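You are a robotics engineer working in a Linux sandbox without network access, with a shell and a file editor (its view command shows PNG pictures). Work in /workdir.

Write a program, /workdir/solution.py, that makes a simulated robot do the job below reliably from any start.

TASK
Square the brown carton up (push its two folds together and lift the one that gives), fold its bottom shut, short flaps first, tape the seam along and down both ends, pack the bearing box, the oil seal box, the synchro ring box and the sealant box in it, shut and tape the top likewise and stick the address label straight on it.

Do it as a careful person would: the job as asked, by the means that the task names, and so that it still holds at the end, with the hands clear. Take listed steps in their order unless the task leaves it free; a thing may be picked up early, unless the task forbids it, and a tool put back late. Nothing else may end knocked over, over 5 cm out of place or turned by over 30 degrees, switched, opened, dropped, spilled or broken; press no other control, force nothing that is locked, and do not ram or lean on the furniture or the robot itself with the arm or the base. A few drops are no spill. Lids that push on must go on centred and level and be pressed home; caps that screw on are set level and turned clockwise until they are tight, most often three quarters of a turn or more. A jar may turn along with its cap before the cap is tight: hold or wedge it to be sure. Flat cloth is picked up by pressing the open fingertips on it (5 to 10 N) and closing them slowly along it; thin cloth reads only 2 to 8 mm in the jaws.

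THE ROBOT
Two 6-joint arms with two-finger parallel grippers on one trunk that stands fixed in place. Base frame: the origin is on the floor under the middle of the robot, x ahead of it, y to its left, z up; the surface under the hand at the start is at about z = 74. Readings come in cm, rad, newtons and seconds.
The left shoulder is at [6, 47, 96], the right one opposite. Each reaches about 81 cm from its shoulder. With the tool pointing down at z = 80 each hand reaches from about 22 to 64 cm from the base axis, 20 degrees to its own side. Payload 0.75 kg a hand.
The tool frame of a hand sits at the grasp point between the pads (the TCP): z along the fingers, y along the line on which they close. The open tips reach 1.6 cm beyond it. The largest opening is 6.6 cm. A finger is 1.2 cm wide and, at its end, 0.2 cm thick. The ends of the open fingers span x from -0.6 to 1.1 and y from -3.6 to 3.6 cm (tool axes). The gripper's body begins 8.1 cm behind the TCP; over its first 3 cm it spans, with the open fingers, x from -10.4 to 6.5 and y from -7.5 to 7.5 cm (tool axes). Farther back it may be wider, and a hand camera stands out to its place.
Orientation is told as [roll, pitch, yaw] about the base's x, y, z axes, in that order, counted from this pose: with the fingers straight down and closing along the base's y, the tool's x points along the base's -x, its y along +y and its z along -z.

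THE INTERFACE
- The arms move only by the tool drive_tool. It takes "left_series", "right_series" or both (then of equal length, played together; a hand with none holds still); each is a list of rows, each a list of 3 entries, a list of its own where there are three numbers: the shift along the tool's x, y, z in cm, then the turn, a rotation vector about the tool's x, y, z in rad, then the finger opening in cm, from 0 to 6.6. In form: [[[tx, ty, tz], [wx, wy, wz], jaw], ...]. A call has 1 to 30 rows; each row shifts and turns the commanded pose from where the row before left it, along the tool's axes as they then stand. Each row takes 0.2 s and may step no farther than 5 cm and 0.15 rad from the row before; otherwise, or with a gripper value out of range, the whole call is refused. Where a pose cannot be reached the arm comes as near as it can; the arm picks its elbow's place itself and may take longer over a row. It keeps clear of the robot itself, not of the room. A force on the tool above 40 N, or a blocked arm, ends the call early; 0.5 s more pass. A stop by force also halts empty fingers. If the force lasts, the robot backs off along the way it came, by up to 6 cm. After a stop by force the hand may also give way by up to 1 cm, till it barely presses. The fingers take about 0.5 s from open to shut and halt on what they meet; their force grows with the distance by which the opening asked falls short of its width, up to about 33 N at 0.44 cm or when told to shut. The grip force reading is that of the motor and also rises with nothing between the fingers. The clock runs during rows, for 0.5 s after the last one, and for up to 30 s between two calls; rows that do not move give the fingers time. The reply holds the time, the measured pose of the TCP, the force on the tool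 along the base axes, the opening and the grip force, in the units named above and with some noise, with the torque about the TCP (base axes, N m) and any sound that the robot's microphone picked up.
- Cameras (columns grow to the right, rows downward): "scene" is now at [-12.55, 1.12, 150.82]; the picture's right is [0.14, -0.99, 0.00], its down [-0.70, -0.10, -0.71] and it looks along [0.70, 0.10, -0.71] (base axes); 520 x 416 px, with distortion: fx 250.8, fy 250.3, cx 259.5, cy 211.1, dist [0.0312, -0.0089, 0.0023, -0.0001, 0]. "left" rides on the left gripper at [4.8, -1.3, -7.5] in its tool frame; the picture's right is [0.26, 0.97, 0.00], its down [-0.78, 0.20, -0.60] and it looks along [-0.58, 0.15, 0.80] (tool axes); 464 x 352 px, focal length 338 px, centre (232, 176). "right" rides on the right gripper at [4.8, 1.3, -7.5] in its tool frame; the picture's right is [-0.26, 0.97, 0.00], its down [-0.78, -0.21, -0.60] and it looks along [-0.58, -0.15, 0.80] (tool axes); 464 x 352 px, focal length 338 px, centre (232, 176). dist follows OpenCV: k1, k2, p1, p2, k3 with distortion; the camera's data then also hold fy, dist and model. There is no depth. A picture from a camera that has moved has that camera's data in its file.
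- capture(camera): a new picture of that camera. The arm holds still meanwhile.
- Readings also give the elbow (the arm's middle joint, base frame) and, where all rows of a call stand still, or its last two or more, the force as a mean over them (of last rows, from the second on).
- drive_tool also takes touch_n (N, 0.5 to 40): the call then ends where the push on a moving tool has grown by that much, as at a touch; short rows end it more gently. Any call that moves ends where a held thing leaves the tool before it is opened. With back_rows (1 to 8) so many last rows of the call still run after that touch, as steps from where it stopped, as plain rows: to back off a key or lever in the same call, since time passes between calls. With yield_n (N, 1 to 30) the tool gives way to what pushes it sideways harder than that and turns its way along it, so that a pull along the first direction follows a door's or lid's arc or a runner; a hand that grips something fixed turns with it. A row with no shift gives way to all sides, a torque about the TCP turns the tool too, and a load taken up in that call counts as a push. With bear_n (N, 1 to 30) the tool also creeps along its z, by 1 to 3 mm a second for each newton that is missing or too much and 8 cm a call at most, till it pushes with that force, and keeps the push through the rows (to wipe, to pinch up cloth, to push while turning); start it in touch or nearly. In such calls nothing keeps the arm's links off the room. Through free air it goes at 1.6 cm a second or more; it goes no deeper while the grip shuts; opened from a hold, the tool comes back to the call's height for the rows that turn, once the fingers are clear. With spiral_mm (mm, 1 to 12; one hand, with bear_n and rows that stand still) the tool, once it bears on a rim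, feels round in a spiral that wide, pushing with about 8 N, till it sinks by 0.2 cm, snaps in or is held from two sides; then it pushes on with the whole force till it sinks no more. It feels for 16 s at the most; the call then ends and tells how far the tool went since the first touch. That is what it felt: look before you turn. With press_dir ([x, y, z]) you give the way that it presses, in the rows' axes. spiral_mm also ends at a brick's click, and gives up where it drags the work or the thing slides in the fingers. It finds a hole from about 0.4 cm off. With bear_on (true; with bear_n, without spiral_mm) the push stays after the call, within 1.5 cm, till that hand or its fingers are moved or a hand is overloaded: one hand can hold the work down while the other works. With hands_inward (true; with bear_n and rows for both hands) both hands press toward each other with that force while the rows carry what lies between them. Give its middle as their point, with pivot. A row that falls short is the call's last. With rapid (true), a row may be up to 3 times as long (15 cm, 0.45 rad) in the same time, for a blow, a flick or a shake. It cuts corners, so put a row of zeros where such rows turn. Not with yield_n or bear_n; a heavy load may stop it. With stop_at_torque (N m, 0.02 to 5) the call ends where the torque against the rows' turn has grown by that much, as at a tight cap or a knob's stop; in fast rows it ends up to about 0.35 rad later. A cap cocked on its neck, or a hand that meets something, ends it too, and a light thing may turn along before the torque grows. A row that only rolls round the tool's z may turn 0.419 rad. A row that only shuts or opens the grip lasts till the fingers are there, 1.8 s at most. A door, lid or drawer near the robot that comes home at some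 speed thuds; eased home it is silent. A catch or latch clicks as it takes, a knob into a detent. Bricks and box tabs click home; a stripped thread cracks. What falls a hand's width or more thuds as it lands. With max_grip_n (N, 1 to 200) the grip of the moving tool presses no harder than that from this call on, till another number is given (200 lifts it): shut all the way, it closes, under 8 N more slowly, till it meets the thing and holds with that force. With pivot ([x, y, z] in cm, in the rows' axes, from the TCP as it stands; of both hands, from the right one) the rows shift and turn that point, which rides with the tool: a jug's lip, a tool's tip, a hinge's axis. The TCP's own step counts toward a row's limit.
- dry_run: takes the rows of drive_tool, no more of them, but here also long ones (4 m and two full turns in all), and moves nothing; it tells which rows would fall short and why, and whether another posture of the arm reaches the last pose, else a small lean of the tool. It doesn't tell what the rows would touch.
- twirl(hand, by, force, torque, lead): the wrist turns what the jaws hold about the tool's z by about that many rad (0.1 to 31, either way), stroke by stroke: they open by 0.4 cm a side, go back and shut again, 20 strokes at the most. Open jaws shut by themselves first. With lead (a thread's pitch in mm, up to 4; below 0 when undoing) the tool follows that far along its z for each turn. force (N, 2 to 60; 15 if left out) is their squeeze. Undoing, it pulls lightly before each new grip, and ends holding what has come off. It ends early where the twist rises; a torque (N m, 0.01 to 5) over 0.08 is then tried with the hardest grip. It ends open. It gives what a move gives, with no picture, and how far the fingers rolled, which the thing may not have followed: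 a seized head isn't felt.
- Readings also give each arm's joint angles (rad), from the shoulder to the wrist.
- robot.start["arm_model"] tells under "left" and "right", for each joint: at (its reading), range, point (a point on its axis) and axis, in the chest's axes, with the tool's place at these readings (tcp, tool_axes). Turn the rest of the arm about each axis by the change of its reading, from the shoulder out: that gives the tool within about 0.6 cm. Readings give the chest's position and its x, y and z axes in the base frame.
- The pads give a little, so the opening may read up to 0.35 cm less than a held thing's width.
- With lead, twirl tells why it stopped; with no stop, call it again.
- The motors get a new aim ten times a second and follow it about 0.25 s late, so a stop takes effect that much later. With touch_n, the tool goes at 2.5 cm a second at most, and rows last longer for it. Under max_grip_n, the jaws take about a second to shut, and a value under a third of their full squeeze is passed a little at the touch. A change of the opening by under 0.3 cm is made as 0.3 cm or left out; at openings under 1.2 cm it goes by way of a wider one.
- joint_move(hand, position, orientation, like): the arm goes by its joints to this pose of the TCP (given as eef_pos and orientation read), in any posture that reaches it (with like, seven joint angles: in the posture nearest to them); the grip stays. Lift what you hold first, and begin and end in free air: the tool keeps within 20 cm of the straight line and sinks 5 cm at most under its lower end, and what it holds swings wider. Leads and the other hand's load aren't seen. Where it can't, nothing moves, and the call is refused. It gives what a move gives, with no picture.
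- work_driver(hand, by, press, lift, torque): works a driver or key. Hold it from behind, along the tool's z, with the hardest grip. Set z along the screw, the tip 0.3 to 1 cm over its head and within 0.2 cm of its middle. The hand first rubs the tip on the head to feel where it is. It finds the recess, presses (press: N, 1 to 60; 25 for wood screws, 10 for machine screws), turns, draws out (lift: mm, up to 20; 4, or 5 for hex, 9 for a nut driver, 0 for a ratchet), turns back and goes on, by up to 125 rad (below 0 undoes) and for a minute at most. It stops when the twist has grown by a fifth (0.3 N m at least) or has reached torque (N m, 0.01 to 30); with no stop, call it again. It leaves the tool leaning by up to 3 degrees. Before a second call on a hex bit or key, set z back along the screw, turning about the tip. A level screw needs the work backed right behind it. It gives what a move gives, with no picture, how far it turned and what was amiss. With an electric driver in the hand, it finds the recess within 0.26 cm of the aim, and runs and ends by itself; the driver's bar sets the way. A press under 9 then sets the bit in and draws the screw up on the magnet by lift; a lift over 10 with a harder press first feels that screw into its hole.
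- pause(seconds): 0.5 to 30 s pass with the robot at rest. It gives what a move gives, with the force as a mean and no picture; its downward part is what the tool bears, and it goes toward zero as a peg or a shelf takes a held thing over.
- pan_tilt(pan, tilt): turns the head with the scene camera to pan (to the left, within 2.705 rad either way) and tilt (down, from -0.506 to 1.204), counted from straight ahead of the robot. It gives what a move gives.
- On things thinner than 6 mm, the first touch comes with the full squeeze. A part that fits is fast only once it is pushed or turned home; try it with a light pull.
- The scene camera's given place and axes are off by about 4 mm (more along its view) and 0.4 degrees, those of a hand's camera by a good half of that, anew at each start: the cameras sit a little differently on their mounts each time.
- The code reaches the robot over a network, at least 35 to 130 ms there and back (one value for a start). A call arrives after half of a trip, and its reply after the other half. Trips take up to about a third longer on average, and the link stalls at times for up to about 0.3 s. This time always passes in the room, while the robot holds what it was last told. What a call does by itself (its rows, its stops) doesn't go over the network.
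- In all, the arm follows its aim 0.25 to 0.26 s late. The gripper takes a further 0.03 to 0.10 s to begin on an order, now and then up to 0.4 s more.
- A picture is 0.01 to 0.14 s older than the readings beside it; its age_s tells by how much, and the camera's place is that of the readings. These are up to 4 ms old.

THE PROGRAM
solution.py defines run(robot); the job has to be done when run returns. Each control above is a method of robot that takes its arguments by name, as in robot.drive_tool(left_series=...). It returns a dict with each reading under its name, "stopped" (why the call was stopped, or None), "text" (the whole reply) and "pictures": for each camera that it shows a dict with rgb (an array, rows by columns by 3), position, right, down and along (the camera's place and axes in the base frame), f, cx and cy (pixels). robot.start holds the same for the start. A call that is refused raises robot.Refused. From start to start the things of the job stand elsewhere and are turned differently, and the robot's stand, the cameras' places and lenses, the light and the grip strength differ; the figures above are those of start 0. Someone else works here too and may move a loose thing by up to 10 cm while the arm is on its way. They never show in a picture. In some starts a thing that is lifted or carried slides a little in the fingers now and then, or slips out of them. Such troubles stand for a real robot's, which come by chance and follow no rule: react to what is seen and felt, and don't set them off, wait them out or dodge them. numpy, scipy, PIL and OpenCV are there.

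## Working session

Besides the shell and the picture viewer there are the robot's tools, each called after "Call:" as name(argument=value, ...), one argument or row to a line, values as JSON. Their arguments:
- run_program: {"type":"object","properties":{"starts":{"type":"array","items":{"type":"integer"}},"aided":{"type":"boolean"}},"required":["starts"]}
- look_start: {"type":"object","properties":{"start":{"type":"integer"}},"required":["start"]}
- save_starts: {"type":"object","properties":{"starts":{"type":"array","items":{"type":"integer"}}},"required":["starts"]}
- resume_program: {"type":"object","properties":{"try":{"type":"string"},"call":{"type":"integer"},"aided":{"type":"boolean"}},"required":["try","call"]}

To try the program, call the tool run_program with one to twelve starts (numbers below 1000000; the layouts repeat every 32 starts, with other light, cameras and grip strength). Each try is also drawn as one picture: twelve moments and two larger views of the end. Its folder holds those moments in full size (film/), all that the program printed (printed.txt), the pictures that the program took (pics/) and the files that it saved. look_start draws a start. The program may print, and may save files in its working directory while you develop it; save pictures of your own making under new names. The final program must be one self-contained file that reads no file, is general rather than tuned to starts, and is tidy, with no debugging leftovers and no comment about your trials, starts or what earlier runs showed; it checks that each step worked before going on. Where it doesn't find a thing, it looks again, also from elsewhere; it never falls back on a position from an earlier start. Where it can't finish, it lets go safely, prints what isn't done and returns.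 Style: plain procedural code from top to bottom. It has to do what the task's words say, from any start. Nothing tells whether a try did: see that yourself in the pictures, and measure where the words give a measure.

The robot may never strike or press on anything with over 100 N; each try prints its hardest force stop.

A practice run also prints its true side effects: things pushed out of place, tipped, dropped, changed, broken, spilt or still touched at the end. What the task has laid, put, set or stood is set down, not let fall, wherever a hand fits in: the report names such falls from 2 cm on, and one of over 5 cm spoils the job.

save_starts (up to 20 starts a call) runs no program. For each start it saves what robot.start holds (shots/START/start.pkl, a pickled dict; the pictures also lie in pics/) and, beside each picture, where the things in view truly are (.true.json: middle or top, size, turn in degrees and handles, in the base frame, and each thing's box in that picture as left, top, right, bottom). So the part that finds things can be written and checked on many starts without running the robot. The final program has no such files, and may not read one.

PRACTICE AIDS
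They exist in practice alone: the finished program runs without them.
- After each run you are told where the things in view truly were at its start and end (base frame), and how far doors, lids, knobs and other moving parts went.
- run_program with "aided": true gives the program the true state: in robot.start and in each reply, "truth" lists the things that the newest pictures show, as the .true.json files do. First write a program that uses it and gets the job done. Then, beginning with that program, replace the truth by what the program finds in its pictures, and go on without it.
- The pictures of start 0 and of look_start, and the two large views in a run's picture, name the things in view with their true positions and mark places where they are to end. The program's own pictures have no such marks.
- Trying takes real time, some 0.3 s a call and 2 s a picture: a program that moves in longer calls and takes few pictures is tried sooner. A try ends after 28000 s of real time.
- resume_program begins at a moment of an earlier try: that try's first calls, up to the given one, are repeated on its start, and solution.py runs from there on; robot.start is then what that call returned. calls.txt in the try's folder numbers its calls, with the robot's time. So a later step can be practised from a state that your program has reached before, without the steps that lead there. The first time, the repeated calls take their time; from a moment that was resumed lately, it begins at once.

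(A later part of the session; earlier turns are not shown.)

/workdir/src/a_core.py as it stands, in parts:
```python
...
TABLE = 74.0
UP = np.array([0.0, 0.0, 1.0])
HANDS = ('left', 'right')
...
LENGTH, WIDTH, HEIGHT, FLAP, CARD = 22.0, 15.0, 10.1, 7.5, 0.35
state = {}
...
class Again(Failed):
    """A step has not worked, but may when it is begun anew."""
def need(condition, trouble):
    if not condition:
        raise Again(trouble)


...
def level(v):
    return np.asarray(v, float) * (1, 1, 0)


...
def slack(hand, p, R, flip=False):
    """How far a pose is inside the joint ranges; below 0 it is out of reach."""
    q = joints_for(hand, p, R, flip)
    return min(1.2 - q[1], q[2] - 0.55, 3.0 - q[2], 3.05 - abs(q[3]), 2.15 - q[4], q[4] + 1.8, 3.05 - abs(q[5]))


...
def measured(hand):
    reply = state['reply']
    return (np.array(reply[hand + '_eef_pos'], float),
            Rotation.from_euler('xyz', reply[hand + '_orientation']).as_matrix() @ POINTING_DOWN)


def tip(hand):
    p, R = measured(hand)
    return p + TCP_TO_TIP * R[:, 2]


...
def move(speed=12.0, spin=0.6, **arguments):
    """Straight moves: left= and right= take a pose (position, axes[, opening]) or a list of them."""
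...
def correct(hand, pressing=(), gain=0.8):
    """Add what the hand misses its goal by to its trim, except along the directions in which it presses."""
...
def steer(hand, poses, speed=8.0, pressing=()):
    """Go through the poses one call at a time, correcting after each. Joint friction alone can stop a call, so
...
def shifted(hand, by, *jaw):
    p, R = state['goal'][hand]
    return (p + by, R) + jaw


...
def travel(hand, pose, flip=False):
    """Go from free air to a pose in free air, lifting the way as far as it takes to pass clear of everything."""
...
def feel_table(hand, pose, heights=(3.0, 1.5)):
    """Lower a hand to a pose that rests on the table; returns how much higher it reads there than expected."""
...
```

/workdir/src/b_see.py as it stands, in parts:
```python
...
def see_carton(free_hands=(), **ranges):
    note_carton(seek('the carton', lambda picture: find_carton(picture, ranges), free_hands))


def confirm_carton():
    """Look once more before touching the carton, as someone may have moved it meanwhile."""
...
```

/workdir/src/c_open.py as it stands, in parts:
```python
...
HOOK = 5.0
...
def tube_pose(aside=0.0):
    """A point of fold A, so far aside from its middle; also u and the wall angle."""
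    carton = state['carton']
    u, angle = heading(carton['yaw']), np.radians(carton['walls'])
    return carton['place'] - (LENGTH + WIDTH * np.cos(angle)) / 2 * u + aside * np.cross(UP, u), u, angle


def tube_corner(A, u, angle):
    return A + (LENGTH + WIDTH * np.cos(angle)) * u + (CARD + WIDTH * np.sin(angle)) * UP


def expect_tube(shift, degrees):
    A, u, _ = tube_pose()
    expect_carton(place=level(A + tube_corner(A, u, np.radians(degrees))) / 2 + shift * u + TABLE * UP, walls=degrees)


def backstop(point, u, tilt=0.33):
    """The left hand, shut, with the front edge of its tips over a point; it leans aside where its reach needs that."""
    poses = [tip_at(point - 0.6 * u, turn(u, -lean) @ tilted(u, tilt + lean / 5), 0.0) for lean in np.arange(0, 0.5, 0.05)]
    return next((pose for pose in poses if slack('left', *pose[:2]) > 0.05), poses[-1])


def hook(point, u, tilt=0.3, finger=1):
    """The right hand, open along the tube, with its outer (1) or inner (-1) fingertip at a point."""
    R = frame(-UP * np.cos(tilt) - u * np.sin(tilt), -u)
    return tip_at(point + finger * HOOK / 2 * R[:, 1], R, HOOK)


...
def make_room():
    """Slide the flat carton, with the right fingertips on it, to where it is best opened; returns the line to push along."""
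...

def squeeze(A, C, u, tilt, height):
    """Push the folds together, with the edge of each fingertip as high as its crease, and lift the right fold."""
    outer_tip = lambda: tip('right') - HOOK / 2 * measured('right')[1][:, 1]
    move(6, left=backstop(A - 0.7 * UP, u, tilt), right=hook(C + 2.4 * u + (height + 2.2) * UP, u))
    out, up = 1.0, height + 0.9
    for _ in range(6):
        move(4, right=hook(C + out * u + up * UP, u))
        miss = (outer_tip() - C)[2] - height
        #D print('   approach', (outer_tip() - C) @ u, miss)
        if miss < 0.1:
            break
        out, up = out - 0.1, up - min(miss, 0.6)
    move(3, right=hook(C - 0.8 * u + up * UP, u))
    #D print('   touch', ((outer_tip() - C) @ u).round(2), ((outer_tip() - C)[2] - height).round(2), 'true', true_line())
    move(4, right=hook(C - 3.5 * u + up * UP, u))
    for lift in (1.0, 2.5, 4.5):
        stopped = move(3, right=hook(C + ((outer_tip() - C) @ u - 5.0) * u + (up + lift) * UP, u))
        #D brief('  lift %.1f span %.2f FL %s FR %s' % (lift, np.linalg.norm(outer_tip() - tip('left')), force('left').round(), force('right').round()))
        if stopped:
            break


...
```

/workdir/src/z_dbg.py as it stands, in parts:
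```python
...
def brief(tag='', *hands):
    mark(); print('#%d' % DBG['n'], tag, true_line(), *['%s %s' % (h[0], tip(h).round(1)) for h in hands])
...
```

Call:
run_program(
  starts=[0,1,2,15],
  aided=true,
)

```text
start 0: the program ran to its end; ended at 140 s after 122 calls; force stops 1, the hardest at 40 N; side effects: none; picture: runs/084_start0/film.png
truly, at the start (base frame, cm): bearing box middle [50.3, 20.5, 76.0], turned 23.0 degrees; brown carton inside top [40.3, -7.1, 81.8], turned -66.0 degrees; oil seal box middle [41.1, 17.6, 75.9], turned 14.0 degrees; synchro ring box middle [45.7, 33.7, 76.4], turned 16.0 degrees; sealant box middle [36.8, 30.1, 76.3], turned 111.0 degrees; address label middle [64.8, 17.3, 81.5], turned -101.0 degrees; order board middle [43.0, 26.9, 74.4], turned 19.0 degrees; brown carton left bottom flap middle [35.2, -5.6, 74.8], turned to 0.0 degrees (shut 90.0, open 0.0); brown carton front bottom flap middle [36.3, -8.9, 74.2], turned to 0.0 degrees (shut 90.0, open 0.0); brown carton left wall middle [42.9, -2.0, 74.8], turned to 2.0 degrees (shut 90.0, open 0.0); brown carton back bottom flap middle [42.5, -22.6, 75.1], turned to 0.0 degrees (shut 90.0, open 0.0); label feeder middle [67.3, 16.8, 77.7], turned -101.0 degrees; brown carton left top flap middle [50.6, 1.5, 74.8], turned to 0.0 degrees (shut 90.0, open 0.0); brown carton front top flap middle [52.5, -1.6, 74.2], turned to 0.0 degrees (shut 90.0, open 0.0); brown carton back wall middle [50.6, -18.9, 75.1], turned to 178.0 degrees (shut 90.0, open 0.0); brown carton back top flap middle [58.6, -15.2, 75.1], turned to 0.0 degrees (shut 90.0, open 0.0)
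truly, at the end (base frame, cm): bearing box middle [50.3, 20.5, 76.0], turned 23.0 degrees; brown carton inside top [39.5, -5.9, 81.8], turned -70.0 degrees; oil seal box middle [41.1, 17.6, 75.9], turned 14.0 degrees; synchro ring box middle [45.7, 33.7, 76.4], turned 16.0 degrees; sealant box middle [36.8, 30.1, 76.3], turned 111.0 degrees; address label middle [64.8, 17.3, 81.5], turned -101.0 degrees; brown carton left wall middle [42.5, -1.1, 74.8], turned to 2.0 degrees (shut 90.0, open 0.0); brown carton right wall middle [50.0, -21.8, 74.4], turned to 2.0 degrees (shut 90.0, open 0.0); brown carton left top flap middle [50.5, 1.8, 74.8], turned to 0.0 degrees (shut 90.0, open 0.0); brown carton left bottom flap middle [34.5, -4.0, 74.8], turned to 0.1 degrees (shut 90.0, open 0.0); brown carton back wall middle [48.8, -18.5, 75.1], turned to 178.0 degrees (shut 90.0, open 0.0); brown carton right top flap middle [58.0, -18.9, 74.4], turned to 0.1 degrees (shut 90.0, open 0.0); brown carton front bottom flap middle [35.3, -7.4, 74.2], turned to 0.3 degrees (shut 90.0, open 0.0); brown carton back top flap middle [57.1, -15.4, 75.1], turned to 0.2 degrees (shut 90.0, open 0.0); brown carton back bottom flap middle [40.4, -21.5, 75.1], turned to 0.2 degrees (shut 90.0, open 0.0); red tape gun middle [50.2, -44.9, 76.9], turned -4.0 degrees
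truly, parts that move: brown carton left bottom flap turns from 90 (shut) to 0 (open) degrees: 0 at the start, 0 to 0.1 on the way, 0.1 at the end; brown carton front bottom flap turns from 90 (shut) to 0 (open) degrees: 0 at the start, 0 to 0.4 on the way, 0.3 at the end; brown carton left wall turns from 90 (shut) to 0 (open) degrees: 2 at the start, 2 to 14.3 on the way, 2 at the end; brown carton back bottom flap turns from 90 (shut) to 0 (open) degrees: 0 at the start, 0 to 0.2 on the way, 0.2 at the end; brown carton left top flap turns from 90 (shut) to 0 (open) degrees: 0 at the start, 0 to 0 on the way, 0 at the end; brown carton front top flap turns from 90 (shut) to 0 (open) degrees: 0 at the start, 0 to 0.4 on the way, 0.3 at the end; brown carton back wall turns from 90 (shut) to 0 (open) degrees: 178 at the start, 165.7 to 178 on the way, 178 at the end; brown carton back top flap turns from 90 (shut) to 0 (open) degrees: 0 at the start, 0 to 0.2 on the way, 0.2 at the end
Stopped, as end. Not done: squaring the carton up, standing it bottom up, shutting and taping its bottom, turning it over, opening its top, packing the bearing box, packing the oil seal box, packing t

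start 1: the program ran to its end; ended at 149 s after 124 calls; force stops 0; side effects: none; picture: runs/084_start1/film.png
truly, at the start (base frame, cm): bearing box middle [42.1, 18.5, 76.0], turned -5.0 degrees; brown carton inside top [37.8, -8.2, 81.8], turned -75.0 degrees; oil seal box middle [32.6, 20.3, 75.9], turned -14.0 degrees; synchro ring box middle [44.2, 32.3, 76.4], turned -12.0 degrees; sealant box middle [34.7, 33.3, 76.3], turned 83.0 degrees; address label middle [58.0, 22.0, 81.5], turned -86.0 degrees; brown carton left bottom flap middle [33.0, -5.9, 74.8], turned to 0.0 degrees (shut 90.0, open 0.0); brown carton front bottom flap middle [33.6, -9.3, 74.2], turned to 0.0 degrees (shut 90.0, open 0.0); brown carton left wall middle [41.2, -3.6, 74.8], turned to 2.0 degrees (shut 90.0, open 0.0); brown carton left top flap middle [49.4, -1.4, 74.8], turned to 0.0 degrees (shut 90.0, open 0.0); brown carton front top flap middle [50.7, -4.7, 74.2], turned to 0.0 degrees (shut 90.0, open 0.0); order board middle [38.7, 27.6, 74.4], turned -9.0 degrees; brown carton back bottom flap middle [37.5, -23.8, 75.1], turned to 0.0 degrees (shut 90.0, open 0.0); brown carton back wall middle [46.1, -21.5, 75.1], turned to 178.0 degrees (shut 90.0, open 0.0); label feeder middle [60.6, 22.1, 77.7], turned -86.0 degrees; brown carton back top flap middle [54.7, -19.1, 75.1], turned to 0.0 degrees (shut 90.0, open 0.0)
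truly, at the end (base frame, cm): bearing box middle [42.1, 18.5, 76.0], turned -5.0 degrees; brown carton inside top [40.7, -3.3, 81.8], turned -74.0 degrees; oil seal box middle [32.6, 20.3, 75.9], turned -14.0 degrees; synchro ring box middle [44.2, 32.3, 76.4], turned -12.0 degrees; sealant box middle [34.7, 33.3, 76.3], turned 83.0 degrees; address label middle [58.0, 22.0, 81.5], turned -86.0 degrees; brown carton left wall middle [44.0, 1.3, 74.8], turned to 2.0 degrees (shut 90.0, open 0.0); brown carton right wall middle [50.1, -19.8, 74.4], turned to 2.0 degrees (shut 90.0, open 0.0); brown carton left bottom flap middle [35.9, -1.0, 74.8], turned to 0.0 degrees (shut 90.0, open 0.0); brown carton left top flap middle [52.2, 3.7, 74.8], turned to 0.0 degrees (shut 90.0, open 0.0); brown carton back wall middle [49.1, -16.4, 75.1], turned to 178.0 degrees (shut 90.0, open 0.0); red tape gun middle [45.9, -41.1, 76.9], turned 0.0 degrees; brown carton right top flap middle [58.2, -17.5, 74.4], turned to 0.1 degrees (shut 90.0, open 0.0); brown carton front bottom flap middle [36.5, -4.5, 74.2], turned to 0.0 degrees (shut 90.0, open 0.0); brown carton back bottom flap middle [40.6, -18.9, 75.1], turned to 0.1 degrees (shut 90.0, open 0.0); brown carton back top flap middle [57.7, -14.0, 75.1], turned to 0.1 degrees (shut 90.0, open 0.0)
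truly, parts that move: brown carton left bottom flap turns from 90 (shut) to 0 (open) degrees: 0 at the start, 0 to 0 on the way, 0 at the end; brown carton front bottom flap turns from 90 (shut) to 0 (open) degrees: 0 at the start, 0 to 0.1 on the way, 0 at the end; brown carton left wall turns from 90 (shut) to 0 (open) degrees: 2 at the start, 2 to 12.9 on the way, 2 at the end; brown carton left top flap turns from 90 (shut) to 0 (open) degrees: 0 at the start, 0 to 0 on the way, 0 at the end; brown carton front top flap turns from 90 (shut) to 0 (open) degrees: 0 at the start, 0 to 0.1 on the way, 0 at the end; brown carton back bottom flap turns from 90 (shut) to 0 (open) degrees: 0 at the start, 0 to 0.1 on the way, 0.1 at the end; brown carton back wall turns from 90 (shut) to 0 (open) degrees: 178 at the start, 167.1 to 178 on the way, 178 at the end; brown carton back top flap turns from 90 (shut) to 0 (open) degrees: 0 at the start, 0 to 0.1 on the way, 0.1 at the end
Stopped, as end. Not done: squaring the carton up, standing it bottom up, shutting and taping its bottom, turning it over, opening its top, packing the bearing box, packing the oil seal box, packing t

start 2: the program ran to its end; ended at 144 s after 114 calls; force stops 0; side effects: none; picture: runs/084_start2/film.png
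truly, at the start (base frame, cm): brown carton middle [46.1, -10.4, 74.2], turned -92.0 degrees; bearing box middle [40.0, 29.5, 76.0], turned 173.0 degrees; brown carton inside top [41.6, -10.2, 81.8], turned -92.0 degrees; oil seal box middle [49.3, 27.3, 75.9], turned 164.0 degrees; synchro ring box middle [37.2, 15.7, 76.4], turned 166.0 degrees; sealant box middle [46.7, 14.4, 76.3], turned -99.0 degrees; address label middle [66.8, 13.3, 81.5], turned -111.0 degrees; brown carton left bottom flap middle [37.7, -6.6, 74.8], turned to 0.0 degrees (shut 90.0, open 0.0); brown carton front bottom flap middle [37.2, -10.0, 74.2], turned to 0.0 degrees (shut 90.0, open 0.0); order board middle [43.0, 20.2, 74.4], turned 169.0 degrees; brown carton left wall middle [46.2, -6.9, 74.8], turned to 2.0 degrees (shut 90.0, open 0.0); brown carton back bottom flap middle [36.6, -25.0, 75.1], turned to 0.0 degrees (shut 90.0, open 0.0); brown carton back wall middle [45.5, -25.4, 75.1], turned to 178.0 degrees (shut 90.0, open 0.0); brown carton left top flap middle [54.7, -7.2, 74.8], turned to 0.0 degrees (shut 90.0, open 0.0); brown carton front top flap middle [54.9, -10.7, 74.2], turned to 0.0 degrees (shut 90.0, open 0.0); brown carton back top flap middle [54.4, -25.7, 75.1], turned to 0.0 degrees (shut 90.0, open 0.0)
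truly, at the end (base frame, cm): bearing box middle [39.9, 29.6, 76.0], turned 173.0 degrees; brown carton inside top [43.7, -8.5, 81.8], turned -89.0 degrees; oil seal box middle [49.3, 27.4, 75.9], turned 164.0 degrees; synchro ring box middle [37.3, 15.8, 76.4], turned 166.0 degrees; sealant box middle [46.8, 14.5, 76.3], turned -99.0 degrees; address label middle [66.8, 13.3, 81.5], turned -111.0 degrees; brown carton left wall middle [48.1, -5.0, 74.8], turned to 2.0 degrees (shut 90.0, open 0.0); brown carton left bottom flap middle [39.6, -5.1, 74.8], turned to 0.0 degrees (shut 90.0, open 0.0); brown carton left top flap middle [56.6, -4.9, 74.8], turned to -0.0 degrees (shut 90.0, open 0.0); brown carton back wall middle [48.3, -23.5, 75.1], turned to 178.0 degrees (shut 90.0, open 0.0); brown carton front bottom flap middle [39.3, -8.6, 74.2], turned to 0.0 degrees (shut 90.0, open 0.0); brown carton back bottom flap middle [39.4, -23.6, 75.1], turned to 0.1 degrees (shut 90.0, open 0.0); brown carton back top flap middle [57.2, -23.4, 75.1], turned to 0.1 degrees (shut 90.0, open 0.0); red tape gun middle [51.7, -47.9, 76.9], turned 4.0 degrees; order board middle [43.0, 20.3, 74.4], turned 169.0 degrees; label feeder middle [69.2, 12.3, 77.7], turned -111.0 degrees
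truly, parts that move: brown carton left bottom flap turns from 90 (shut) to 0 (open) degrees: 0 at the start, 0 to 0 on the way, 0 at the end; brown carton front bottom flap turns from 90 (shut) to 0 (open) degrees: 0 at the start, 0 to 0 on the way, 0 at the end; brown carton left wall turns from 90 (shut) to 0 (open) degrees: 2 at the start, 2 to 13.2 on the way, 2 at the end; brown carton back bottom flap turns from 90 (shut) to 0 (open) degrees: 0 at the start, 0 to 0.1 on the way, 0.1 at the end; brown carton back wall turns from 90 (shut) to 0 (open) degrees: 178 at the start, 166.8 to 178 on the way, 178 at the end; brown carton left top flap turns from 90 (shut) to 0 (open) degrees: 0 at the start, 0 to 0 on the way, -0 at the end; brown carton front top flap turns from 90 (shut) to 0 (open) degrees: 0 at the start, 0 to 0.8 on the way, 0.4 at the end; brown carton back top flap turns from 90 (shut) to 0 (open) degrees: 0 at the start, 0 to 0.1 on the way, 0.1 at the end
Stopped, as end. Not done: squaring the carton up, standing it bottom up, shutting and taping its bottom, turning it over, opening its top, packing the bearing box, packing the oil seal box, packing t

start 15: the program ran to its end; ended at 137 s after 111 calls; force stops 1, the hardest at 40 N; side effects: none; picture: runs/084_start15/film.png
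truly, at the start (base frame, cm): brown carton middle [42.5, -2.5, 74.2], turned -90.0 degrees; bearing box middle [33.5, 17.7, 76.0], turned -86.0 degrees; brown carton inside top [38.0, -2.5, 81.8], turned -90.0 degrees; oil seal box middle [33.8, 27.3, 75.9], turned -95.0 degrees; synchro ring box middle [47.5, 17.7, 76.4], turned -93.0 degrees; sealant box middle [47.0, 27.3, 76.3], turned 2.0 degrees; address label middle [63.4, 18.0, 81.5], turned -90.0 degrees; order board middle [42.0, 22.5, 74.4], turned -90.0 degrees; brown carton left bottom flap middle [34.0, 1.0, 74.8], turned to 0.0 degrees (shut 90.0, open 0.0); brown carton front bottom flap middle [33.6, -2.5, 74.2], turned to 0.0 degrees (shut 90.0, open 0.0); brown carton back bottom flap middle [33.6, -17.5, 75.1], turned to 0.0 degrees (shut 90.0, open 0.0); brown carton left wall middle [42.5, 1.0, 74.8], turned to 2.0 degrees (shut 90.0, open 0.0); brown carton back wall middle [42.5, -17.5, 75.1], turned to 178.0 degrees (shut 90.0, open 0.0); brown carton left top flap middle [51.0, 1.0, 74.8], turned to 0.0 degrees (shut 90.0, open 0.0); label feeder middle [66.0, 18.0, 77.7], turned -90.0 degrees; brown carton front top flap middle [51.4, -2.5, 74.2], turned to 0.0 degrees (shut 90.0, open 0.0)
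truly, at the end (base frame, cm): brown carton middle [44.3, -0.7, 74.2], turned -88.0 degrees; bearing box middle [34.1, 19.4, 76.0], turned -83.0 degrees; brown carton inside top [39.8, -0.9, 81.8], turned -88.0 degrees; oil seal box middle [34.0, 29.0, 75.9], turned -92.0 degrees; synchro ring box middle [48.2, 20.0, 76.4], turned -89.0 degrees; sealant box middle [47.2, 29.6, 76.3], turned 5.0 degrees; address label middle [63.4, 18.0, 81.5], turned -90.0 degrees; brown carton left wall middle [44.1, 2.8, 74.8], turned to 2.0 degrees (shut 90.0, open 0.0); brown carton left bottom flap middle [35.6, 2.5, 74.8], turned to 0.0 degrees (shut 90.0, open 0.0); brown carton right bottom flap middle [36.4, -19.5, 74.4], turned to 0.0 degrees (shut 90.0, open 0.0); brown carton front bottom flap middle [35.4, -1.0, 74.2], turned to 0.1 degrees (shut 90.0, open 0.0); brown carton back bottom flap middle [35.9, -16.0, 75.1], turned to 0.0 degrees (shut 90.0, open 0.0); brown carton back wall middle [44.8, -15.7, 75.1], turned to 178.0 degrees (shut 90.0, open 0.0); order board middle [42.4, 24.6, 74.4], turned -87.0 degrees; brown carton left top flap middle [52.6, 3.1, 74.8], turned to -0.0 degrees (shut 90.0, open 0.0); red tape gun middle [45.0, -40.0, 76.9], turned 0.0 degrees
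truly, parts that move: brown carton left bottom flap turns from 90 (shut) to 0 (open) degrees: 0 at the start, 0 to 0 on the way, 0 at the end; brown carton front bottom flap turns from 90 (shut) to 0 (open) degrees: 0 at the start, 0 to 0.1 on the way, 0.1 at the end; brown carton back bottom flap turns from 90 (shut) to 0 (open) degrees: 0 at the start, 0 to 0 on the way, 0 at the end; brown carton left wall turns from 90 (shut) to 0 (open) degrees: 2 at the start, 2 to 13.4 on the way, 2 at the end; brown carton back wall turns from 90 (shut) to 0 (open) degrees: 178 at the start, 166.6 to 178 on the way, 178 at the end; brown carton left top flap turns from 90 (shut) to 0 (open) degrees: 0 at the start, 0 to 0 on the way, -0 at the end; brown carton front top flap turns from 90 (shut) to 0 (open) degrees: 0 at the start, 0 to 0.6 on the way, 0.4 at the end; brown carton back top flap turns from 90 (shut) to 0 (open) degrees: 0 at the start, 0 to 0 on the way, 0 at the end
Stopped, as end. Not done: squaring the carton up, standing it bottom up, shutting and taping its bottom, turning it over, opening its top, packing the bearing box, packing the oil seal box, packing t
```

```bash
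cd /workdir && for s in 0 1 2 15; do echo "== $s"; grep -E "room|table|dragged|TRIAL|touch|lift (1.0|4.5)|STOP" runs/084_start$s/out.txt | sed -E 's/true c [^y]*//; s/ c \[[^]]*\]//; s/ +/ /g' | cut -c1-125 | awk '/TRIAL/{printf "\n%s |", $0; next} /touch/{printf " %s %s |", $2,$3; next} /lift/{match($0,/span [0-9.]+/); a=substr($0,RSTART+5,RLENGTH-5); match($0,/up [^ ]+ th [0-9]+/); printf " %s %s |", a, substr($0,RSTART,RLENGTH); next} {print}'; echo; done
```

```text
== 0
room [(2.0, 0.0, array([0., 0.])), (1.9, -3.5, array([0., 0.])), (1.9, 3.5, array([0., 0.]))]
table 74.57633225035458 74.02266110074568

TRIAL 0.33 0.85 |#25 STOP drive_tool stopped in row 4 (left hand): the force on the tool passed its limit at 40 N (the readings are from after
 -0.43 -0.31 | 36.48 up 0/-0 th 2 | 36.48 up 5/-1 th 2 |
TRIAL 0.33 0.65 | -0.23 -0.26 | 36.38 up -1/-0 th 2 | 36.38 up 4/-1 th 2 |
TRIAL 0.43 0.85 | -0.09 -0.36 | 36.44 up -0/-0 th 2 | 36.40 up 5/-1 th 2 |
TRIAL 0.43 0.65 | -0.22 -0.19 | 36.43 up -0/-0 th 2 | 36.38 up 5/-1 th 2 |
TRIAL 0.25 0.8 | -0.25 -0.48 | 36.22 up 0/-0 th 2 | 36.16 up 5/-0 th 2 |
TRIAL 0.52 0.8 | 0.21 -0.38 | 36.63 up -0/0 th 2 | 36.59 up 5/-0 th 2 |
TRIAL 0.33 1.0 | -0.44 -0.24 | 36.39 up -1/0 th 2 | 36.18 up -1/0 th 14 |
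TRIAL 0.33 0.5 | -0.31 -0.26 | 36.28 up 0/-0 th 2 | 36.19 up 5/0 th 2 |
== 1
room [(1.5, 0.0, array([0. , 4.5])), (1.3, -3.5, array([-5.5, 0. ])), (1.4, 3.5, array([0. , 3.5]))]
#18 dragged by [0. 4.5 0. ] yaw -76 up 0/0 th 2 r [ 46.3 -10.1 75.2]
room [(1.9, 0.0, array([0., 0.])), (1.5, -3.5, array([0., 1.])), (1.9, 3.5, array([0., 0.]))]
table 74.50633225035457 73.87266110074567

TRIAL 0.33 0.85 | -0.73 -0.27 | 37.06 up 1/-0 th 2 | 37.01 up 4/-0 th 2 |
TRIAL 0.33 0.65 | -0.33 0.06 | 37.06 up 0/0 th 2 | 37.01 up 5/0 th 2 |
TRIAL 0.43 0.85 | -0.36 -0.25 | 37.04 up 0/-1 th 2 | 37.04 up 4/-1 th 2 |
TRIAL 0.43 0.65 | -0.15 -0.14 | 37.05 up 0/-0 th 2 | 37.04 up 4/-1 th 2 |
TRIAL 0.25 0.8 | -0.16 -0.04 | 37.11 up 0/0 th 2 | 36.87 up 0/0 th 13 |
TRIAL 0.52 0.8 | 0.18 -0.15 | 37.14 up 0/0 th 2 | 37.09 up 4/-0 th 2 |
TRIAL 0.33 1.0 | -0.17 -0.24 | 37.04 up 0/0 th 3 | 36.85 up 0/-0 th 12 |
TRIAL 0.33 0.5 | -0.27 0.01 | 37.08 up 0/0 th 2 | 37.09 up 4/-0 th 2 |
== 2
room [(2.0, 0.0, array([0., 0.])), (1.9, -3.5, array([0., 0.])), (1.5, 3.5, array([-1. , 0.5]))]
table 74.45633225035458 73.95266110074567

TRIAL 0.33 0.85 | -0.6 -0.17 | 36.37 up 1/-0 th 2 | 36.35 up 5/-0 th 2 |
TRIAL 0.33 0.65 | -0.0 0.18 | 36.23 up 0/0 th 3 | 36.10 up 0/-0 th 13 |
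TRIAL 0.43 0.85 | 0.52 -0.1 | 36.39 up -0/-0 th 2 | 36.20 up -0/-1 th 12 |
TRIAL 0.43 0.65 | 0.21 -0.07 | 36.38 up -0/-0 th 4 | 36.18 up -0/-0 th 13 |
TRIAL 0.25 0.8 | 0.66 -0.12 | 36.27 up 0/0 th 2 | 36.26 up 5/0 th 2 |
TRIAL 0.52 0.8 | 0.29 -0.13 | 36.46 up -0/-0 th 3 | 36.29 up -0/-0 th 13 |
TRIAL 0.33 1.0 | -0.22 -0.01 | 36.34 up 0/0 th 4 | 36.11 up 0/-0 th 13 |
TRIAL 0.33 0.5 | 0.07 0.01 | 36.26 up 1/-0 th 2 | 36.27 up 5/0 th 2 |
== 15
room [(1.5, 0.0, array([-2., 0.])), (1.9, -3.5, array([0., 0.])), (1.3, 3.5, array([-5.5, 0. ]))]
table 73.83633225035457 73.96266110074568

TRIAL 0.33 0.85 | -0.4 -0.01 | 36.73 up -0/0 th 4 | 36.54 up -0/-0 th 13 |
TRIAL 0.33 0.65 | -0.03 -0.06 | 36.74 up 0/-1 th 3 | 36.55 up -0/-0 th 13 |
TRIAL 0.43 0.85 | 0.17 -0.1 | 36.71 up -0/-0 th 3 | 36.49 up -0/0 th 13 |
TRIAL 0.43 0.65 | 0.14 -0.11 | 36.69 up 0/-1 th 2 | 36.69 up 4/-1 th 2 |
TRIAL 0.25 0.8 | 0.12 0.03 | 36.71 up -0/0 th 3 | 36.51 up -0/0 th 13 |
TRIAL 0.52 0.8 |#78 STOP drive_tool stopped in row 3 (left hand): the force on the tool passed its limit at 40 N (the readings are from after
 -0.01 -0.13 | 36.70 up 1/-0 th 2 | 36.67 up 4/0 th 2 |
TRIAL 0.33 1.0 | 0.01 -0.08 | 36.67 up 0/-0 th 3 | 36.47 up -0/-0 th 13 |
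TRIAL 0.33 0.5 | -0.02 0.02 | 36.70 up 0/-0 th 3 | 36.57 up -0/0 th 13 |
```

```bash
cd /workdir
python3 - <<'E'
import re
s=open('src/c_open.py').read()
i=s.index('def squeeze(')
s=s[:i]+'''def hook_tip():
    return tip('right') - HOOK / 2 * measured('right')[1][:, 1]


def squeeze(A, C, u, height):
    """Push the folds together, with the edge of each fingertip as high as its crease, and lift the right fold.
    Tells whether the walls have parted, which brings the folds closer."""
    span = lambda: np.linalg.norm(hook_tip() - tip('left'))
    move(6, left=backstop(A - 0.6 * UP, u))
    move(6, right=hook(C + 2.4 * u + (height + 2.2) * UP, u))
    out, up = 1.0, height + 0.9
    for _ in range(6):
        move(4, right=hook(C + out * u + up * UP, u))
        miss = (hook_tip() - C)[2] - height
        if miss < 0.1:
            break
        out, up = out - 0.1, up - min(miss, 0.6)
    move(3, right=hook(C - 0.8 * u + up * UP, u))
    #D print('   touch', ((hook_tip() - C) @ u).round(2), ((hook_tip() - C)[2]).round(2))
    move(4, left=backstop(A + 1.2 * u - 0.6 * UP, u), right=hook(C - 3.5 * u + up * UP, u))
    spans = []
    for lift, push in ((1.0, 5.0), (2.5, 5.0), (4.5, 5.0), (7.5, 4.5)):
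        pose = hook(C + ((hook_tip() - C) @ u - push) * u + (up + lift) * UP, u)
        if move(3, right=pose):
            move(3, right=pose)
        spans.append(span())
        #D brief('  lift %.1f span %.2f' % (lift, span()))
        if not LENGTH + WIDTH - 1.8 < spans[0] or spans[0] - spans[-1] > 1 + 0.3 * lift:
            return False
    return spans[0] - spans[-1] > 0.5


def pry(A, u, aside):
    """Squeeze the flat carton at one height after another, till it opens."""
    C = level(tube_corner(*tube_pose(aside))) + TABLE * UP
    table = C[2] + feel_table('right', hook(C + 1.5 * u, u))
    for height in (1.12, 0.95, 1.3, 1.05, 0.8):
        C = level(tube_corner(*tube_pose(aside))) + table * UP
        if squeeze(A, C, u, height):
            return
        if (hook_tip() - C) @ u > -3:
            move(6, right=hook(C - 2.5 * u + 1.6 * UP, u))
        move(6, right=hook(C + 2 * u + 2.5 * UP, u))
        see_carton()
    raise Again('the folds do not part')


def raise_tube(A, u, degrees):
    """Swing the walls on past upright, the left hand backing fold A and shoving the tube clear of the board."""
    shove = max(s for s in np.arange(0, 13.0) if s == 0 or slack('left', *backstop(A + (s + 2.4) * u, u, 0.5)[:2]) > 0.03)
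    #D print('shove', shove)
    for least, push, share in ((42, 3, 0), (55, 1.5, 0), (58, 1, 0.5), (64, 0.5, 1), (77, 0.5, 1), (90, 0.5, 1), (102, 0.5, 1)):
        angle, fold = np.radians(max(least, degrees)), A + shove * share * u
        high = least > 50
        on_wall = fold + 2.5 * high * (np.cos(angle) * u + np.sin(angle) * UP) + 0.6 * u
        poses = dict(left=backstop(on_wall, u, np.interp(least, (42, 55, 77), (0.33, 0.55, 0.85))),
                     right=hook(tube_corner(fold, u, angle) - push * u - 0.6 * UP, u))
        if move(6, **poses):
            move(4, **poses)
        correct('right', [u], 0.5)
        correct('left', [] if high else [UP], 0.5)
        #D brief('raise %.0f' % least, *HANDS)
    expect_tube((tip('left') - tube_pose()[0]) @ u + 1.2, 105)
    see_carton(walls=(2, 135))
    need(state['carton']['walls'] > 90, 'the carton does not rise')


def crease_tube(aside):
    """Press the tube over to its stop, so that it springs back square."""
    A, u, angle = tube_pose(aside)
    on_top = lambda a, depth, tilt=-0.12: hook(tube_corner(A, u, a) - (HOOK + 0.3) * u + (CARD - depth) * UP, u, tilt, -1)
    move(4, right=on_top(angle + 0.1, 0.8, 0.15))
    #D brief('pressed', *HANDS)
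    move(8, left=[shifted('left', up * UP - back * u) for up, back in ((3.5, 4), (15, 16), (24, 24))])
    move(6, right=[on_top(a, 0.8) for a in np.linspace(angle + 0.1, np.radians(130), 4)[1:]])
    for degrees in (133, 136, 139, 142):
        height = tip('right')[2]
        stopped = move(6, right=on_top(np.radians(degrees), 0.8))
        #D brief('over %d' % degrees, 'right')
        if stopped or height - tip('right')[2] < 0.2 and degrees > 133:
            break
    move(6, right=[on_top(a, d) for a, d in zip(np.radians([130, 120, 110, 100, 92]), (0.6, 0.5, 0.3, 0, -0.5))])
    move(8, right=shifted('right', 7 * UP))
    #D brief('free')
    expect_tube(3.0, 86)


def square_up():
    see_carton(HANDS, walls=(2, 110))
    flat = state['carton']['walls'] < 12
    aside = make_room() if flat else 0.0
    A, u, angle = tube_pose(aside)
    C = tube_corner(A, u, angle)
    travel('left', backstop(A - 0.9 * u + 6 * UP, u))
    travel('right', hook(C + 1.5 * u + 5 * UP, u))
    confirm_carton()
    A = A - 0.6 * u + feel_table('left', backstop(A - 0.9 * u, u)) * UP
    if flat:
        pry(A, u, aside)
    else:
        steer('right', [hook(C + 1.5 * u - depth * UP, u) for depth in (0.0, 0.8)])
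    raise_tube(A + (tip('left') - A) @ u * u + 0.6 * u, u, np.degrees(angle))
    crease_tube(aside)
    see_carton(HANDS, walls=(2, 110))
    need(state['carton']['walls'] > 70, 'the carton springs back')
'''
open('src/c_open.py','w').write(s)
E
cat src/d_flaps.py
```

```text
# ---------------------------------------------------------------- standing the carton up and turning it over
# A standing carton is given by its middle and by f, the level direction of its length, away from the robot.

WORK_YAW = 0.06


def free_place(y=-11.0):
    """The place nearest to a wanted y where the carton stands clear of the board, the feeder and the tape gun."""
    places = np.array([(42.0, y + d, TABLE) for d in sorted(np.arange(-20, 20, 0.5), key=abs)])
    rim = np.array([(x, y, 0) for x in np.arange(-12, 13, 2) for y in (-8, 0, 8)] + [(x, y, 0) for x in (16, 20) for y in (-3, 3)])
    room = plan_distance(places[:, None] + rim, *NEIGHBOURS).min(1)
    return places[np.minimum(room, 2.5).argmax()]


def pinch_flap(pose, approach, opening=5.0):
    """Come up to a flap's edge with the right hand and take hold of it."""
    p, R = pose
    travel('right', (p + approach, R, opening))
    confirm_carton()
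    steer('right', [(p + 0.7 * approach, R), pose])
    set_jaw('right', 0)
    #D rep('pinch', 'right')


def lower_carton():
    """Let the carton, which hangs in the right hand about 1.5 cm over the table, down till it stands, and let go."""
    correct('right')
    p, R = state['goal']['right']
    feel_table('right', (p - 1.5 * UP, R), (0.8,))
    #D brief('down', 'right')
    set_jaw('right', 4.0)
    move(right=shifted('right', 7 * UP))


def stand_up():
    """Take the square tube by its upper bottom flap and stand it on its top flaps at the work place."""
    see_carton(HANDS, walls=(60, 110))
    A, u, angle = tube_pose()
    v, tilt = np.cross(UP, u), 1.3
    reach = HEIGHT / 2 + FLAP
    grip = (WIDTH * np.sin(angle) + 1.5 * CARD) * UP + WIDTH * np.cos(angle) * u - (2 * reach - 1.9) * v
    edge = A + LENGTH / 2 * u + reach * v
    R = tilted(v, tilt, -np.pi / 2)
    pinch_flap((edge + grip, R), -6.5 * R[:, 2])
    place, route = free_place(), []
    for share in np.linspace(0, 1, 7)[1:]:
        pivot = edge + share * (place - (WIDTH / 2 + CARD) * v - edge) + 1.5 * min(1, 2 * share) * UP
        route.append((pivot + turn(-u, share * np.pi / 2) @ grip, tilted(v, tilt * (1 - share), -np.pi / 2)))
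    p, R = route[-1]
    for angle in np.linspace(0, WORK_YAW - np.pi / 2 - bearing(v), 5)[1:]:
        route.append((place + turn(UP, angle) @ (p - place), turn(UP, angle) @ R))
    move(10, right=route)
    lower_carton()
    expect_carton(attitude=STANDING, place=place, yaw=WORK_YAW, walls=90)
    see_carton(HANDS, walls=(72, 108))


def clamping(hand, middle, f, out, ahead, up, roll):
    """An open hand, level, with its fingertips so far out from a long wall of the standing carton."""
    toward = -SIDE[hand] * np.cross(UP, f)
    R = frame(toward, np.cross(UP, toward)) @ turn(UP, -SIDE[hand] * np.radians(roll)) @ turn((0, 1, 0), 0.07)
    return tip_at(middle + (1.3 + up) * UP + (ahead - 3.3) * f - (WIDTH / 2 + CARD + out) * toward, R, OPEN)


def tip_on_end():
    """Lift the carton between both hands and set it on its far end, with the open top toward the robot."""
    def both(speed, *place):
        move(speed, **{hand: clamping(hand, middle, f, *place) for hand in HANDS})
        for hand in HANDS:
            correct(hand, [np.cross(UP, f)], 0.7)
        #D brief(str(place), *HANDS)

    see_carton(HANDS)
    middle, f = carton_pose()
    ahead = np.clip(49.5 - middle[0], 5, 10)
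    for hand in HANDS:
        travel(hand, clamping(hand, middle, f, 4, 0, 6, 0))
    confirm_carton()
    both(10, 3, 0, 0, 0)
    both(10, 0.3, 0, 0, 0)
    state['trim']['left'][:3] -= 1.5 * f
    state['trim']['right'][:3] -= 0.7 * f
    both(5, -3, 0, 0, 0)
    for place in ((0, 4, 0), (0, 8, 0), (ahead / 2, 8, 45), (ahead, 6, 90)):
        both(8, -3, *place)
    for up in (2, -0.3, -1.0):
        both(5, -3, ahead, up, 90)
    for hand in HANDS:
        state['trim'][hand] *= 0.5
    both(5, 0, ahead, 0, 90)
    both(8, 4, ahead, 1.5, 90)
    both(12, 4, ahead, 16, 90)
    expect_carton(attitude=ON_END, place=state['carton']['place'] + (ahead - 4) * f, lower=90, **dict.fromkeys(FLAP_NAMES, 0))
    see_carton(HANDS)


def set_upright():
    """Take the carton, which stands on its end, by its right flap and roll it on to its bottom."""
    see_carton(HANDS)
    middle, f = carton_pose()
    n, place = np.cross(UP, f), free_place(-21)
    R = tilted(f, 1.22)
    grip = middle - (HEIGHT / 2 + FLAP - 1.9) * f - (WIDTH + CARD) / 2 * n
    pinch_flap((grip, R), -7 * R[:, 2])
    edge = level(middle) + (HEIGHT / 2 + CARD) * f + TABLE * UP
    route = []
    for share in np.linspace(0, 1, 7)[1:]:
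        Q = turn(UP, -share * bearing(f)) @ turn(n, share * np.pi / 2)
        pivot = edge + share * (place - (LENGTH / 2 + CARD) * heading(0) - edge) + 1.5 * min(1, 3 * share) * UP
        route.append((pivot + Q @ (grip - edge), Q @ R))
    move(10, right=route)
    lower_carton()
    expect_carton(attitude=STANDING, place=place, yaw=0.0)
    see_carton(HANDS)


def slide_to_work_place():
    """Take the open carton by its right flap and slide it to where both hands reach it well."""
    see_carton(HANDS, left=(-40, 10), right=(-40, 10))
    middle, f = carton_pose()
    place, R = free_place(), tilted(f, 0.0)
    upright = -(WIDTH + CARD) / 2 * np.cross(UP, f) + (HEIGHT / 2 + FLAP - 3.0) * UP
    pinch_flap((middle + upright + 5 * np.sin(np.radians(state['carton']['right'])) * np.cross(UP, f), R), 8 * UP, OPEN)
    Q = turn(UP, WORK_YAW - bearing(f))
    steer('right', [(level(place) + middle[2] * UP + Q @ upright, Q @ R)] * 2, 6)
    set_jaw('right', 4.0)
    move(right=shifted('right', 8 * UP))
    expect_carton(place=place, yaw=WORK_YAW)
    see_carton(HANDS, left=(-40, 10), right=(-40, 10))
    need(np.linalg.norm(state['carton']['place'] - place) < 2.5 and abs(state['carton']['yaw'] - WORK_YAW) < 0.09,
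         'the carton has not come to the work place')


# ---------------------------------------------------------------- folding the flaps

def on_long_flap(hand, middle, f, degrees, press, along, lead=2.2, radius=FLAP):
    """Shut fingers lying over a long flap's edge (or, with no lead, on its face) at a fold angle."""
    out, angle = SIDE[hand] * np.cross(UP, f), np.radians(degrees)
    R = tilted(-out, 1.1)
    edge = (middle + along * f + (WIDTH / 2 - radius * np.sin(angle) + CARD * np.cos(angle)) * out
            + (HEIGHT / 2 + radius * np.cos(angle) + CARD * np.sin(angle) - press) * UP)
    return tip_at(edge + lead * (R[:, 2] - 0.3 * R[:, 0]) - 0.6 * R[:, 0], R, 0.0)


def crease_short_flap(name):
    """Push a short flap far in, so that it springs back only part of the way; the left hand pins the carton."""
    middle, f = carton_pose()
    end = 1 if name == 'far' else -1
    pin = lambda press: on_long_flap('left', middle, f, state['carton']['left'], press, -6.5 * end, 1.6)
    hinge = middle + end * LENGTH / 2 * f + (HEIGHT / 2 - CARD) * UP
    R = tilted(end * f, 0.45, end * np.pi / 2)
    at = lambda inward, up: tip_at(hinge - end * inward * f + up * UP, R, 0.0)
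    travel('left', pin(-4.5))
    travel('right', at(-2, 12))
    confirm_carton()
    steer('left', [pin(-2.5), pin(-1.2)])
    move(5, left=pin(1.8))
    steer('right', [at(-2, 10), at(-2, 8.5)], 12)
    move(8, right=[at(*p) for p in ((-1.8, 6.6), (0, 6), (1.5, 5.0), (3, 3.6), (4.1, 1.6), (4.4, 0), (4.2, -1.8), (3.8, -3.8))])
    #D brief('deep', *HANDS)
    move(right=at(4.3, 13))
    move(left=pin(-4.5))
    expect_carton(**{name: 60})


def tuck_short_flaps():
    """Hold both short flaps down with the open right hand while the left folds its long flap over them."""
    middle, f = carton_pose()
    start = state['carton']['left']
    R = tilted(f, 0.62, np.pi / 2)
    top = middle + HEIGHT / 2 * UP
    holding = lambda up, far: tip_at(top + far * f - 3 * np.cross(UP, f) + up * UP - 3.45 * R[:, 1], R, OPEN)
    left = lambda degrees, press: on_long_flap('left', middle, f, degrees, press, 6.5, 1.6 + degrees / 150)
    travel('left', left(start, -4.5))
    travel('right', holding(12, 5.7))
    confirm_carton()
    steer('left', [left(start, -2.5), left(start, -1.2)])
    move(5, left=left(start, 1.8))
    steer('right', [holding(8, 5.7), holding(5, 5.7)])
    steer('right', [holding(1.5, 5.4), holding(-0.3, 5.2), holding(-0.3, 5.2)], 5)
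    #D brief('hold', *HANDS)
    move(5, left=[left(a, 2) for a in np.linspace(start, 50, 5)[1:]])
    #D brief('left', *HANDS)
    move(8, right=holding(16, 5))
    move(5, left=[pose for pose in (left(a, 2) for a in (65, 73, 80, 85, 90)) if slack('left', *pose[:2]) > 0.02] or left(55, 2))
    #D brief('down', *HANDS)
    move(8, left=[left(70, 0), left(55, -2), left(45, -5)])
    expect_carton(left=42, far=87, near=84)


def close_long_flaps():
    """Fold the right long flap, then the left one, whose finger ends holding both."""
    middle, f = carton_pose()
    start = state['carton']['right']
    left = lambda degrees, press: on_long_flap('left', middle, f, degrees, press, -4, 1.9)
    right = lambda degrees, press, *face: on_long_flap('right', middle, f, degrees, press, 4, *face)
    travel('right', right(start, -5))
    steer('left', [left(42, -4), left(42, -2)])
    steer('right', [right(start, -3), right(start, -1.5)])
    move(5, left=[left(42, 1), left(50, 2)], right=[right(start, 0), right(start, 1.5)])
    move(5, right=[right(a, 2) for a in np.linspace(start, 90, 7)[1:]])
    #D brief('right', *HANDS)
    move(8, right=[right(70, 0), right(55, -2), right(50, -4.5), right(47, -4, 0, 5.7)])
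    move(5, right=[right(a, press, 0, 5.7) for a, press in ((47, 0.5), (60, 1.2), (75, 1.5), (90, 1.5))])
    #D brief('face', *HANDS)
    move(5, left=[left(a, press) for a, press in ((60, 2), (75, 2.5), (90, 4))])
    #D brief('both', *HANDS)
    move(8, right=right(90, -8, 0, 5))
    bear_down('left', left(90, -0.3))
    #D brief('held', 'left')
    expect_carton(left=88, right=88, far=90, near=90)


def fold_flaps():
    """Shut the upper flaps, the short ones first; the left hand stays on the long ones."""
    ranges = {'left': (-40, 60), 'right': (-40, 60), 'far': (-15, 90), 'near': (-15, 90)}
    see_carton(HANDS, **ranges)
    if state['carton']['left'] < 25:
        for name in ('far', 'near'):
            if state['carton'][name] < 45:
                crease_short_flap(name)
                see_carton(HANDS, **ranges)
                need(state['carton'][name] > 45, 'the %s short flap does not stay folded' % name)
        tuck_short_flaps()
        see_carton(HANDS, **ranges)
    need(state['carton']['left'] > 25 and min(state['carton']['far'], state['carton']['near']) > 70,
         'the short flaps do not stay under the long one')
    close_long_flaps()
    see_carton(right=(30, 90))
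    need(state['carton']['right'] > 70, 'the long flaps do not stay shut')
    expect_carton(right=88)
```

```bash
cd /workdir && cat src/e_tape.py
```

```text
# ---------------------------------------------------------------- taping
# state['hold'] tells how the right hand holds the gun, see grip_on_gun.

FLAT_HOLD, UPRIGHT_HOLD = vec(18.4, -0.7, -0.7), vec(18.3, -0.7, 1.0)


def with_gun(roller, G, *jaw):
    grip, axes = grip_on_gun(state['hold'])
    return (roller + G @ grip, G @ axes) + jaw


def gun_tipped(degrees, lift=0.0):
    """The hand's pose with the gun tipped up on its roller end by so much, and drawn in from its place meanwhile."""
    roller, G = state['gun']
    angle, share = np.radians(degrees), min(1.0, degrees / 48)
    H = turn(UP, -share * bearing(G[:, 0])) @ G @ turn((0, 1, 0), angle) @ turn((1, 0, 0), angle)
    roller = roller + share * vec(50 - roller[0], -0.5 * (45 + roller[1]), 0)
    rest = 1.3 * np.sqrt(1 - H[2, 2] ** 2) - GUN_HALF_WIDTH + lift
    return with_gun(roller + rest * UP + GUN_HALF_WIDTH * H[:, 2], H)


def gun_over(along, up, lean=10, aside=0.0):
    """The hand's pose with the roller so far along and over the seam, and the gun leaning toward the robot."""
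    (middle, f), angle = carton_pose(), np.radians(lean)
    x, y = f * np.sin(angle) - UP * np.cos(angle), f * np.cos(angle) + UP * np.sin(angle)
    roller = middle + along * f + (HEIGHT / 2 + CARD + up) * UP + aside * np.cross(UP, f)
    return with_gun(roller, np.stack([x, y, np.cross(x, y)], 1))


def carry_gun(poses, speed=8.0, pressing=()):
    for pose in poses:
        steer('right', [pose], speed, pressing)
        need(gap('right') > 1.5, 'the tape gun is not in the hand')


def take_gun():
    """Grip the handle and rear the gun up on its roller, so that it doesn't swing down between the pads."""
    state['hold'] = FLAT_HOLD
    see_gun(['right'])
    travel('right', gun_tipped(0, 11) + (5.5,))
    steer('right', [gun_tipped(0, 6)])
    before = state['gun']
    see_gun(['right'])
    need(np.linalg.norm(state['gun'][0] - before[0]) < 1.5, 'the tape gun has been moved')
    if state['goal']['right'][0][2] > TABLE + 12:
        travel('right', gun_tipped(0, 11))
    steer('right', [gun_tipped(0, lift) for lift in (5, 4, 1.5, 0)])
    set_jaw('right', 0)
    need(1.5 < gap('right') < 2.7, 'the hand has missed the tape gun')
    state.setdefault('gun home', state['gun'])
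    carry_gun([gun_tipped(degrees) for degrees in (12, 24, 36, 48)])
    carry_gun([gun_tipped(58, 4), gun_over(9, 0, 10, -24), gun_over(14.5, -2, 10, -14)], 12)
    hold, share = see_held_gun(UPRIGHT_HOLD)
    state['hold'] = hold if share > 0.2 else UPRIGHT_HOLD
    state['handle bias'] = see_handle(state['hold'] + vec(0.6, 0, 1))[0] - state['hold']
    #D print('hold', hold, 'share %.2f' % share, 'bias', state['handle bias']); tape_st('hover')


def watch_gun():
    """Follow the gun where it slides or swings between the pads."""
    seen, share = see_handle(state['hold'] + state['handle bias'])
    change = seen - state['handle bias'] - state['hold']
    #D print('   watch', change.round(1), 'share %.2f' % share)
    if share > 0.3 and np.abs(change).max() > 0.8:
        state['hold'] = state['hold'] + change


def put_gun_back():
    state['gun'] = state.pop('gun home')
    move(10, right=[gun_over(-12, 2, 30, -18), gun_over(2, 1, 20, -28), gun_tipped(48, 5)])
    state['hold'] = FLAT_HOLD + (state['hold'] - FLAT_HOLD) * (1, 0, 0)
    correct('right')
    steer('right', [gun_tipped(48, 2)] + [gun_tipped(degrees, 0.3) for degrees in (48, 36, 24, 12, 0)])
    set_jaw('right', 5.5)
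    move(right=shifted('right', 12 * UP))
    #D print('gun back', true_of('red tape gun'))


def lay_tape():
    """Roll tape up the far wall, along the seam and down the near wall, while the left hand holds the carton."""
    middle, f = carton_pose()
    n, loose = np.cross(UP, f), gap('right')

    def roll(*places, pressing=()):
        for place in places:
            carry_gun([gun_over(*place)], 5, pressing)

    def roll_on_wall(end, along, heights, lean, wanted):
        # Pressing the roller on a wall twists the handle, which prises the fingers apart: the gap is the gauge.
        for _ in range(9):
            roll((end * along, heights[0], lean), pressing=[f])
            if gap('right') - loose > wanted - 0.04:
                break
            along -= 0.6
        #D tape_st('wall %.1f' % along)
        for up in heights[1:]:
            along -= np.clip(5 * (wanted - (gap('right') - loose)), -0.4, 0.5)
            roll((end * along, up, lean), pressing=[f])
        #D tape_st('on %.1f' % along)
        return end * along

    roll((15, -4, 10, -6), (14.5, -5))
    watch_gun()
    roll((13.5, -5), (12.4, -5))
    #D tape_st('beside')
    along = roll_on_wall(1, 11.2, (-5, -4, -3, -2, -1, -0.2), 10, 0.13)
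    roll((along + 0.6, 0.7, 11), pressing=[f])
    state['trim']['right'][2] -= 1.5
    roll((9.5, 0.5, 14), (8.3, 0.3, 16))
    #D tape_st('over')
    watch_gun()
    roll((7, 0.2, 18), (5.5, 0.2, 20), (3.5, 0.2, 22), (1, 0.2, 22))
    #D tape_st('top')
    beside = lambda up: tip_at(middle - 3 * f + 5.8 * n + (HEIGHT / 2 + CARD + up) * UP, tilted(-n, 1.2))
    move(6, left=[shifted('left', 7 * UP), beside(7), beside(1)])
    state['trim']['left'][2] = 0
    move(4, left=beside(-1.8))
    watch_gun()
    roll(*((along, 0.2, 22) for along in (-1.5, -4, -6.5, -9)), (-11, 0.3, 22), (-12.5, 0.4, 22))
    #D tape_st('top')
    roll((-14.5, 1, 26), (-15.5, -0.5, 34))
    watch_gun()
    roll((-15, -2, 43), (-13.5, -2, 50))
    #D tape_st('lean')
    along = roll_on_wall(-1, 12.4, (-2, -3, -4), 52, 0.2)
    roll((along - 0.2, -4.3, 43), (along - 0.4, -4.5, 34), (along - 0.6, -4.5, 27), pressing=[f])
    roll((-15, -4.5, 30), (-16.5, -4, 32, -4), (-16.5, -2, 35, -12))
    #D tape_st('away')


def tape_on(picture, points, across):
    """For points on the carton, whether they are more orange than the card on either side."""
    middle, left, right = (sample(picture['chroma'], project(picture, points + side * across)).sum(1) for side in (0, 5, -5))
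    return middle - np.minimum(left, right) > 0.2


def check_tape():
    """See that the tape covers the seam and reaches down both ends."""
    see_carton(HANDS)
    middle, f = carton_pose()
    n, top = np.cross(UP, f), middle + (HEIGHT / 2 + CARD) * UP
    tail = lambda end: top + end * (LENGTH / 2 + CARD) * f - np.linspace(1.0, 2.8, 6)[:, None] * UP
    picture = look()
    seam = top + np.linspace(-10, 10, 21)[:, None] * f
    #D print('tape', [tape_on(picture, p, n).mean().round(2) for p in (seam - 0.6 * n, seam + 0.6 * n, tail(-1))])
    need(min(tape_on(picture, seam + side * n, n).mean() for side in (-0.6, 0.6)) > 0.85, 'the tape does not cover the seam')
    need(tape_on(picture, tail(-1), n).mean() > 0.8, 'the tape does not reach down the near end')
    travel('right', viewing('right', top + 19 * f - 14 * n + 5 * UP, tail(1)[-1]) + (OPEN,))
    picture = look('right')
    #D print('far tail', [tape_on(picture, tail(1) + side * n, n).mean().round(2) for side in (-1.5, 0, 1.5)]); mark()
    need(max(tape_on(picture, tail(1) + side * n, n).mean() for side in (-1.5, 0, 1.5)) > 0.6,
         'the tape does not reach down the far end')


def shut_and_tape():
    fold_flaps()
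    move(4, left=shifted('left', -1.4 * UP))
    persist(take_gun, hands=['right'])
    lay_tape()
    put_gun_back()
    move(8, left=shifted('left', 8 * UP))
    for hand in HANDS:
        park(hand)
    check_tape()
```

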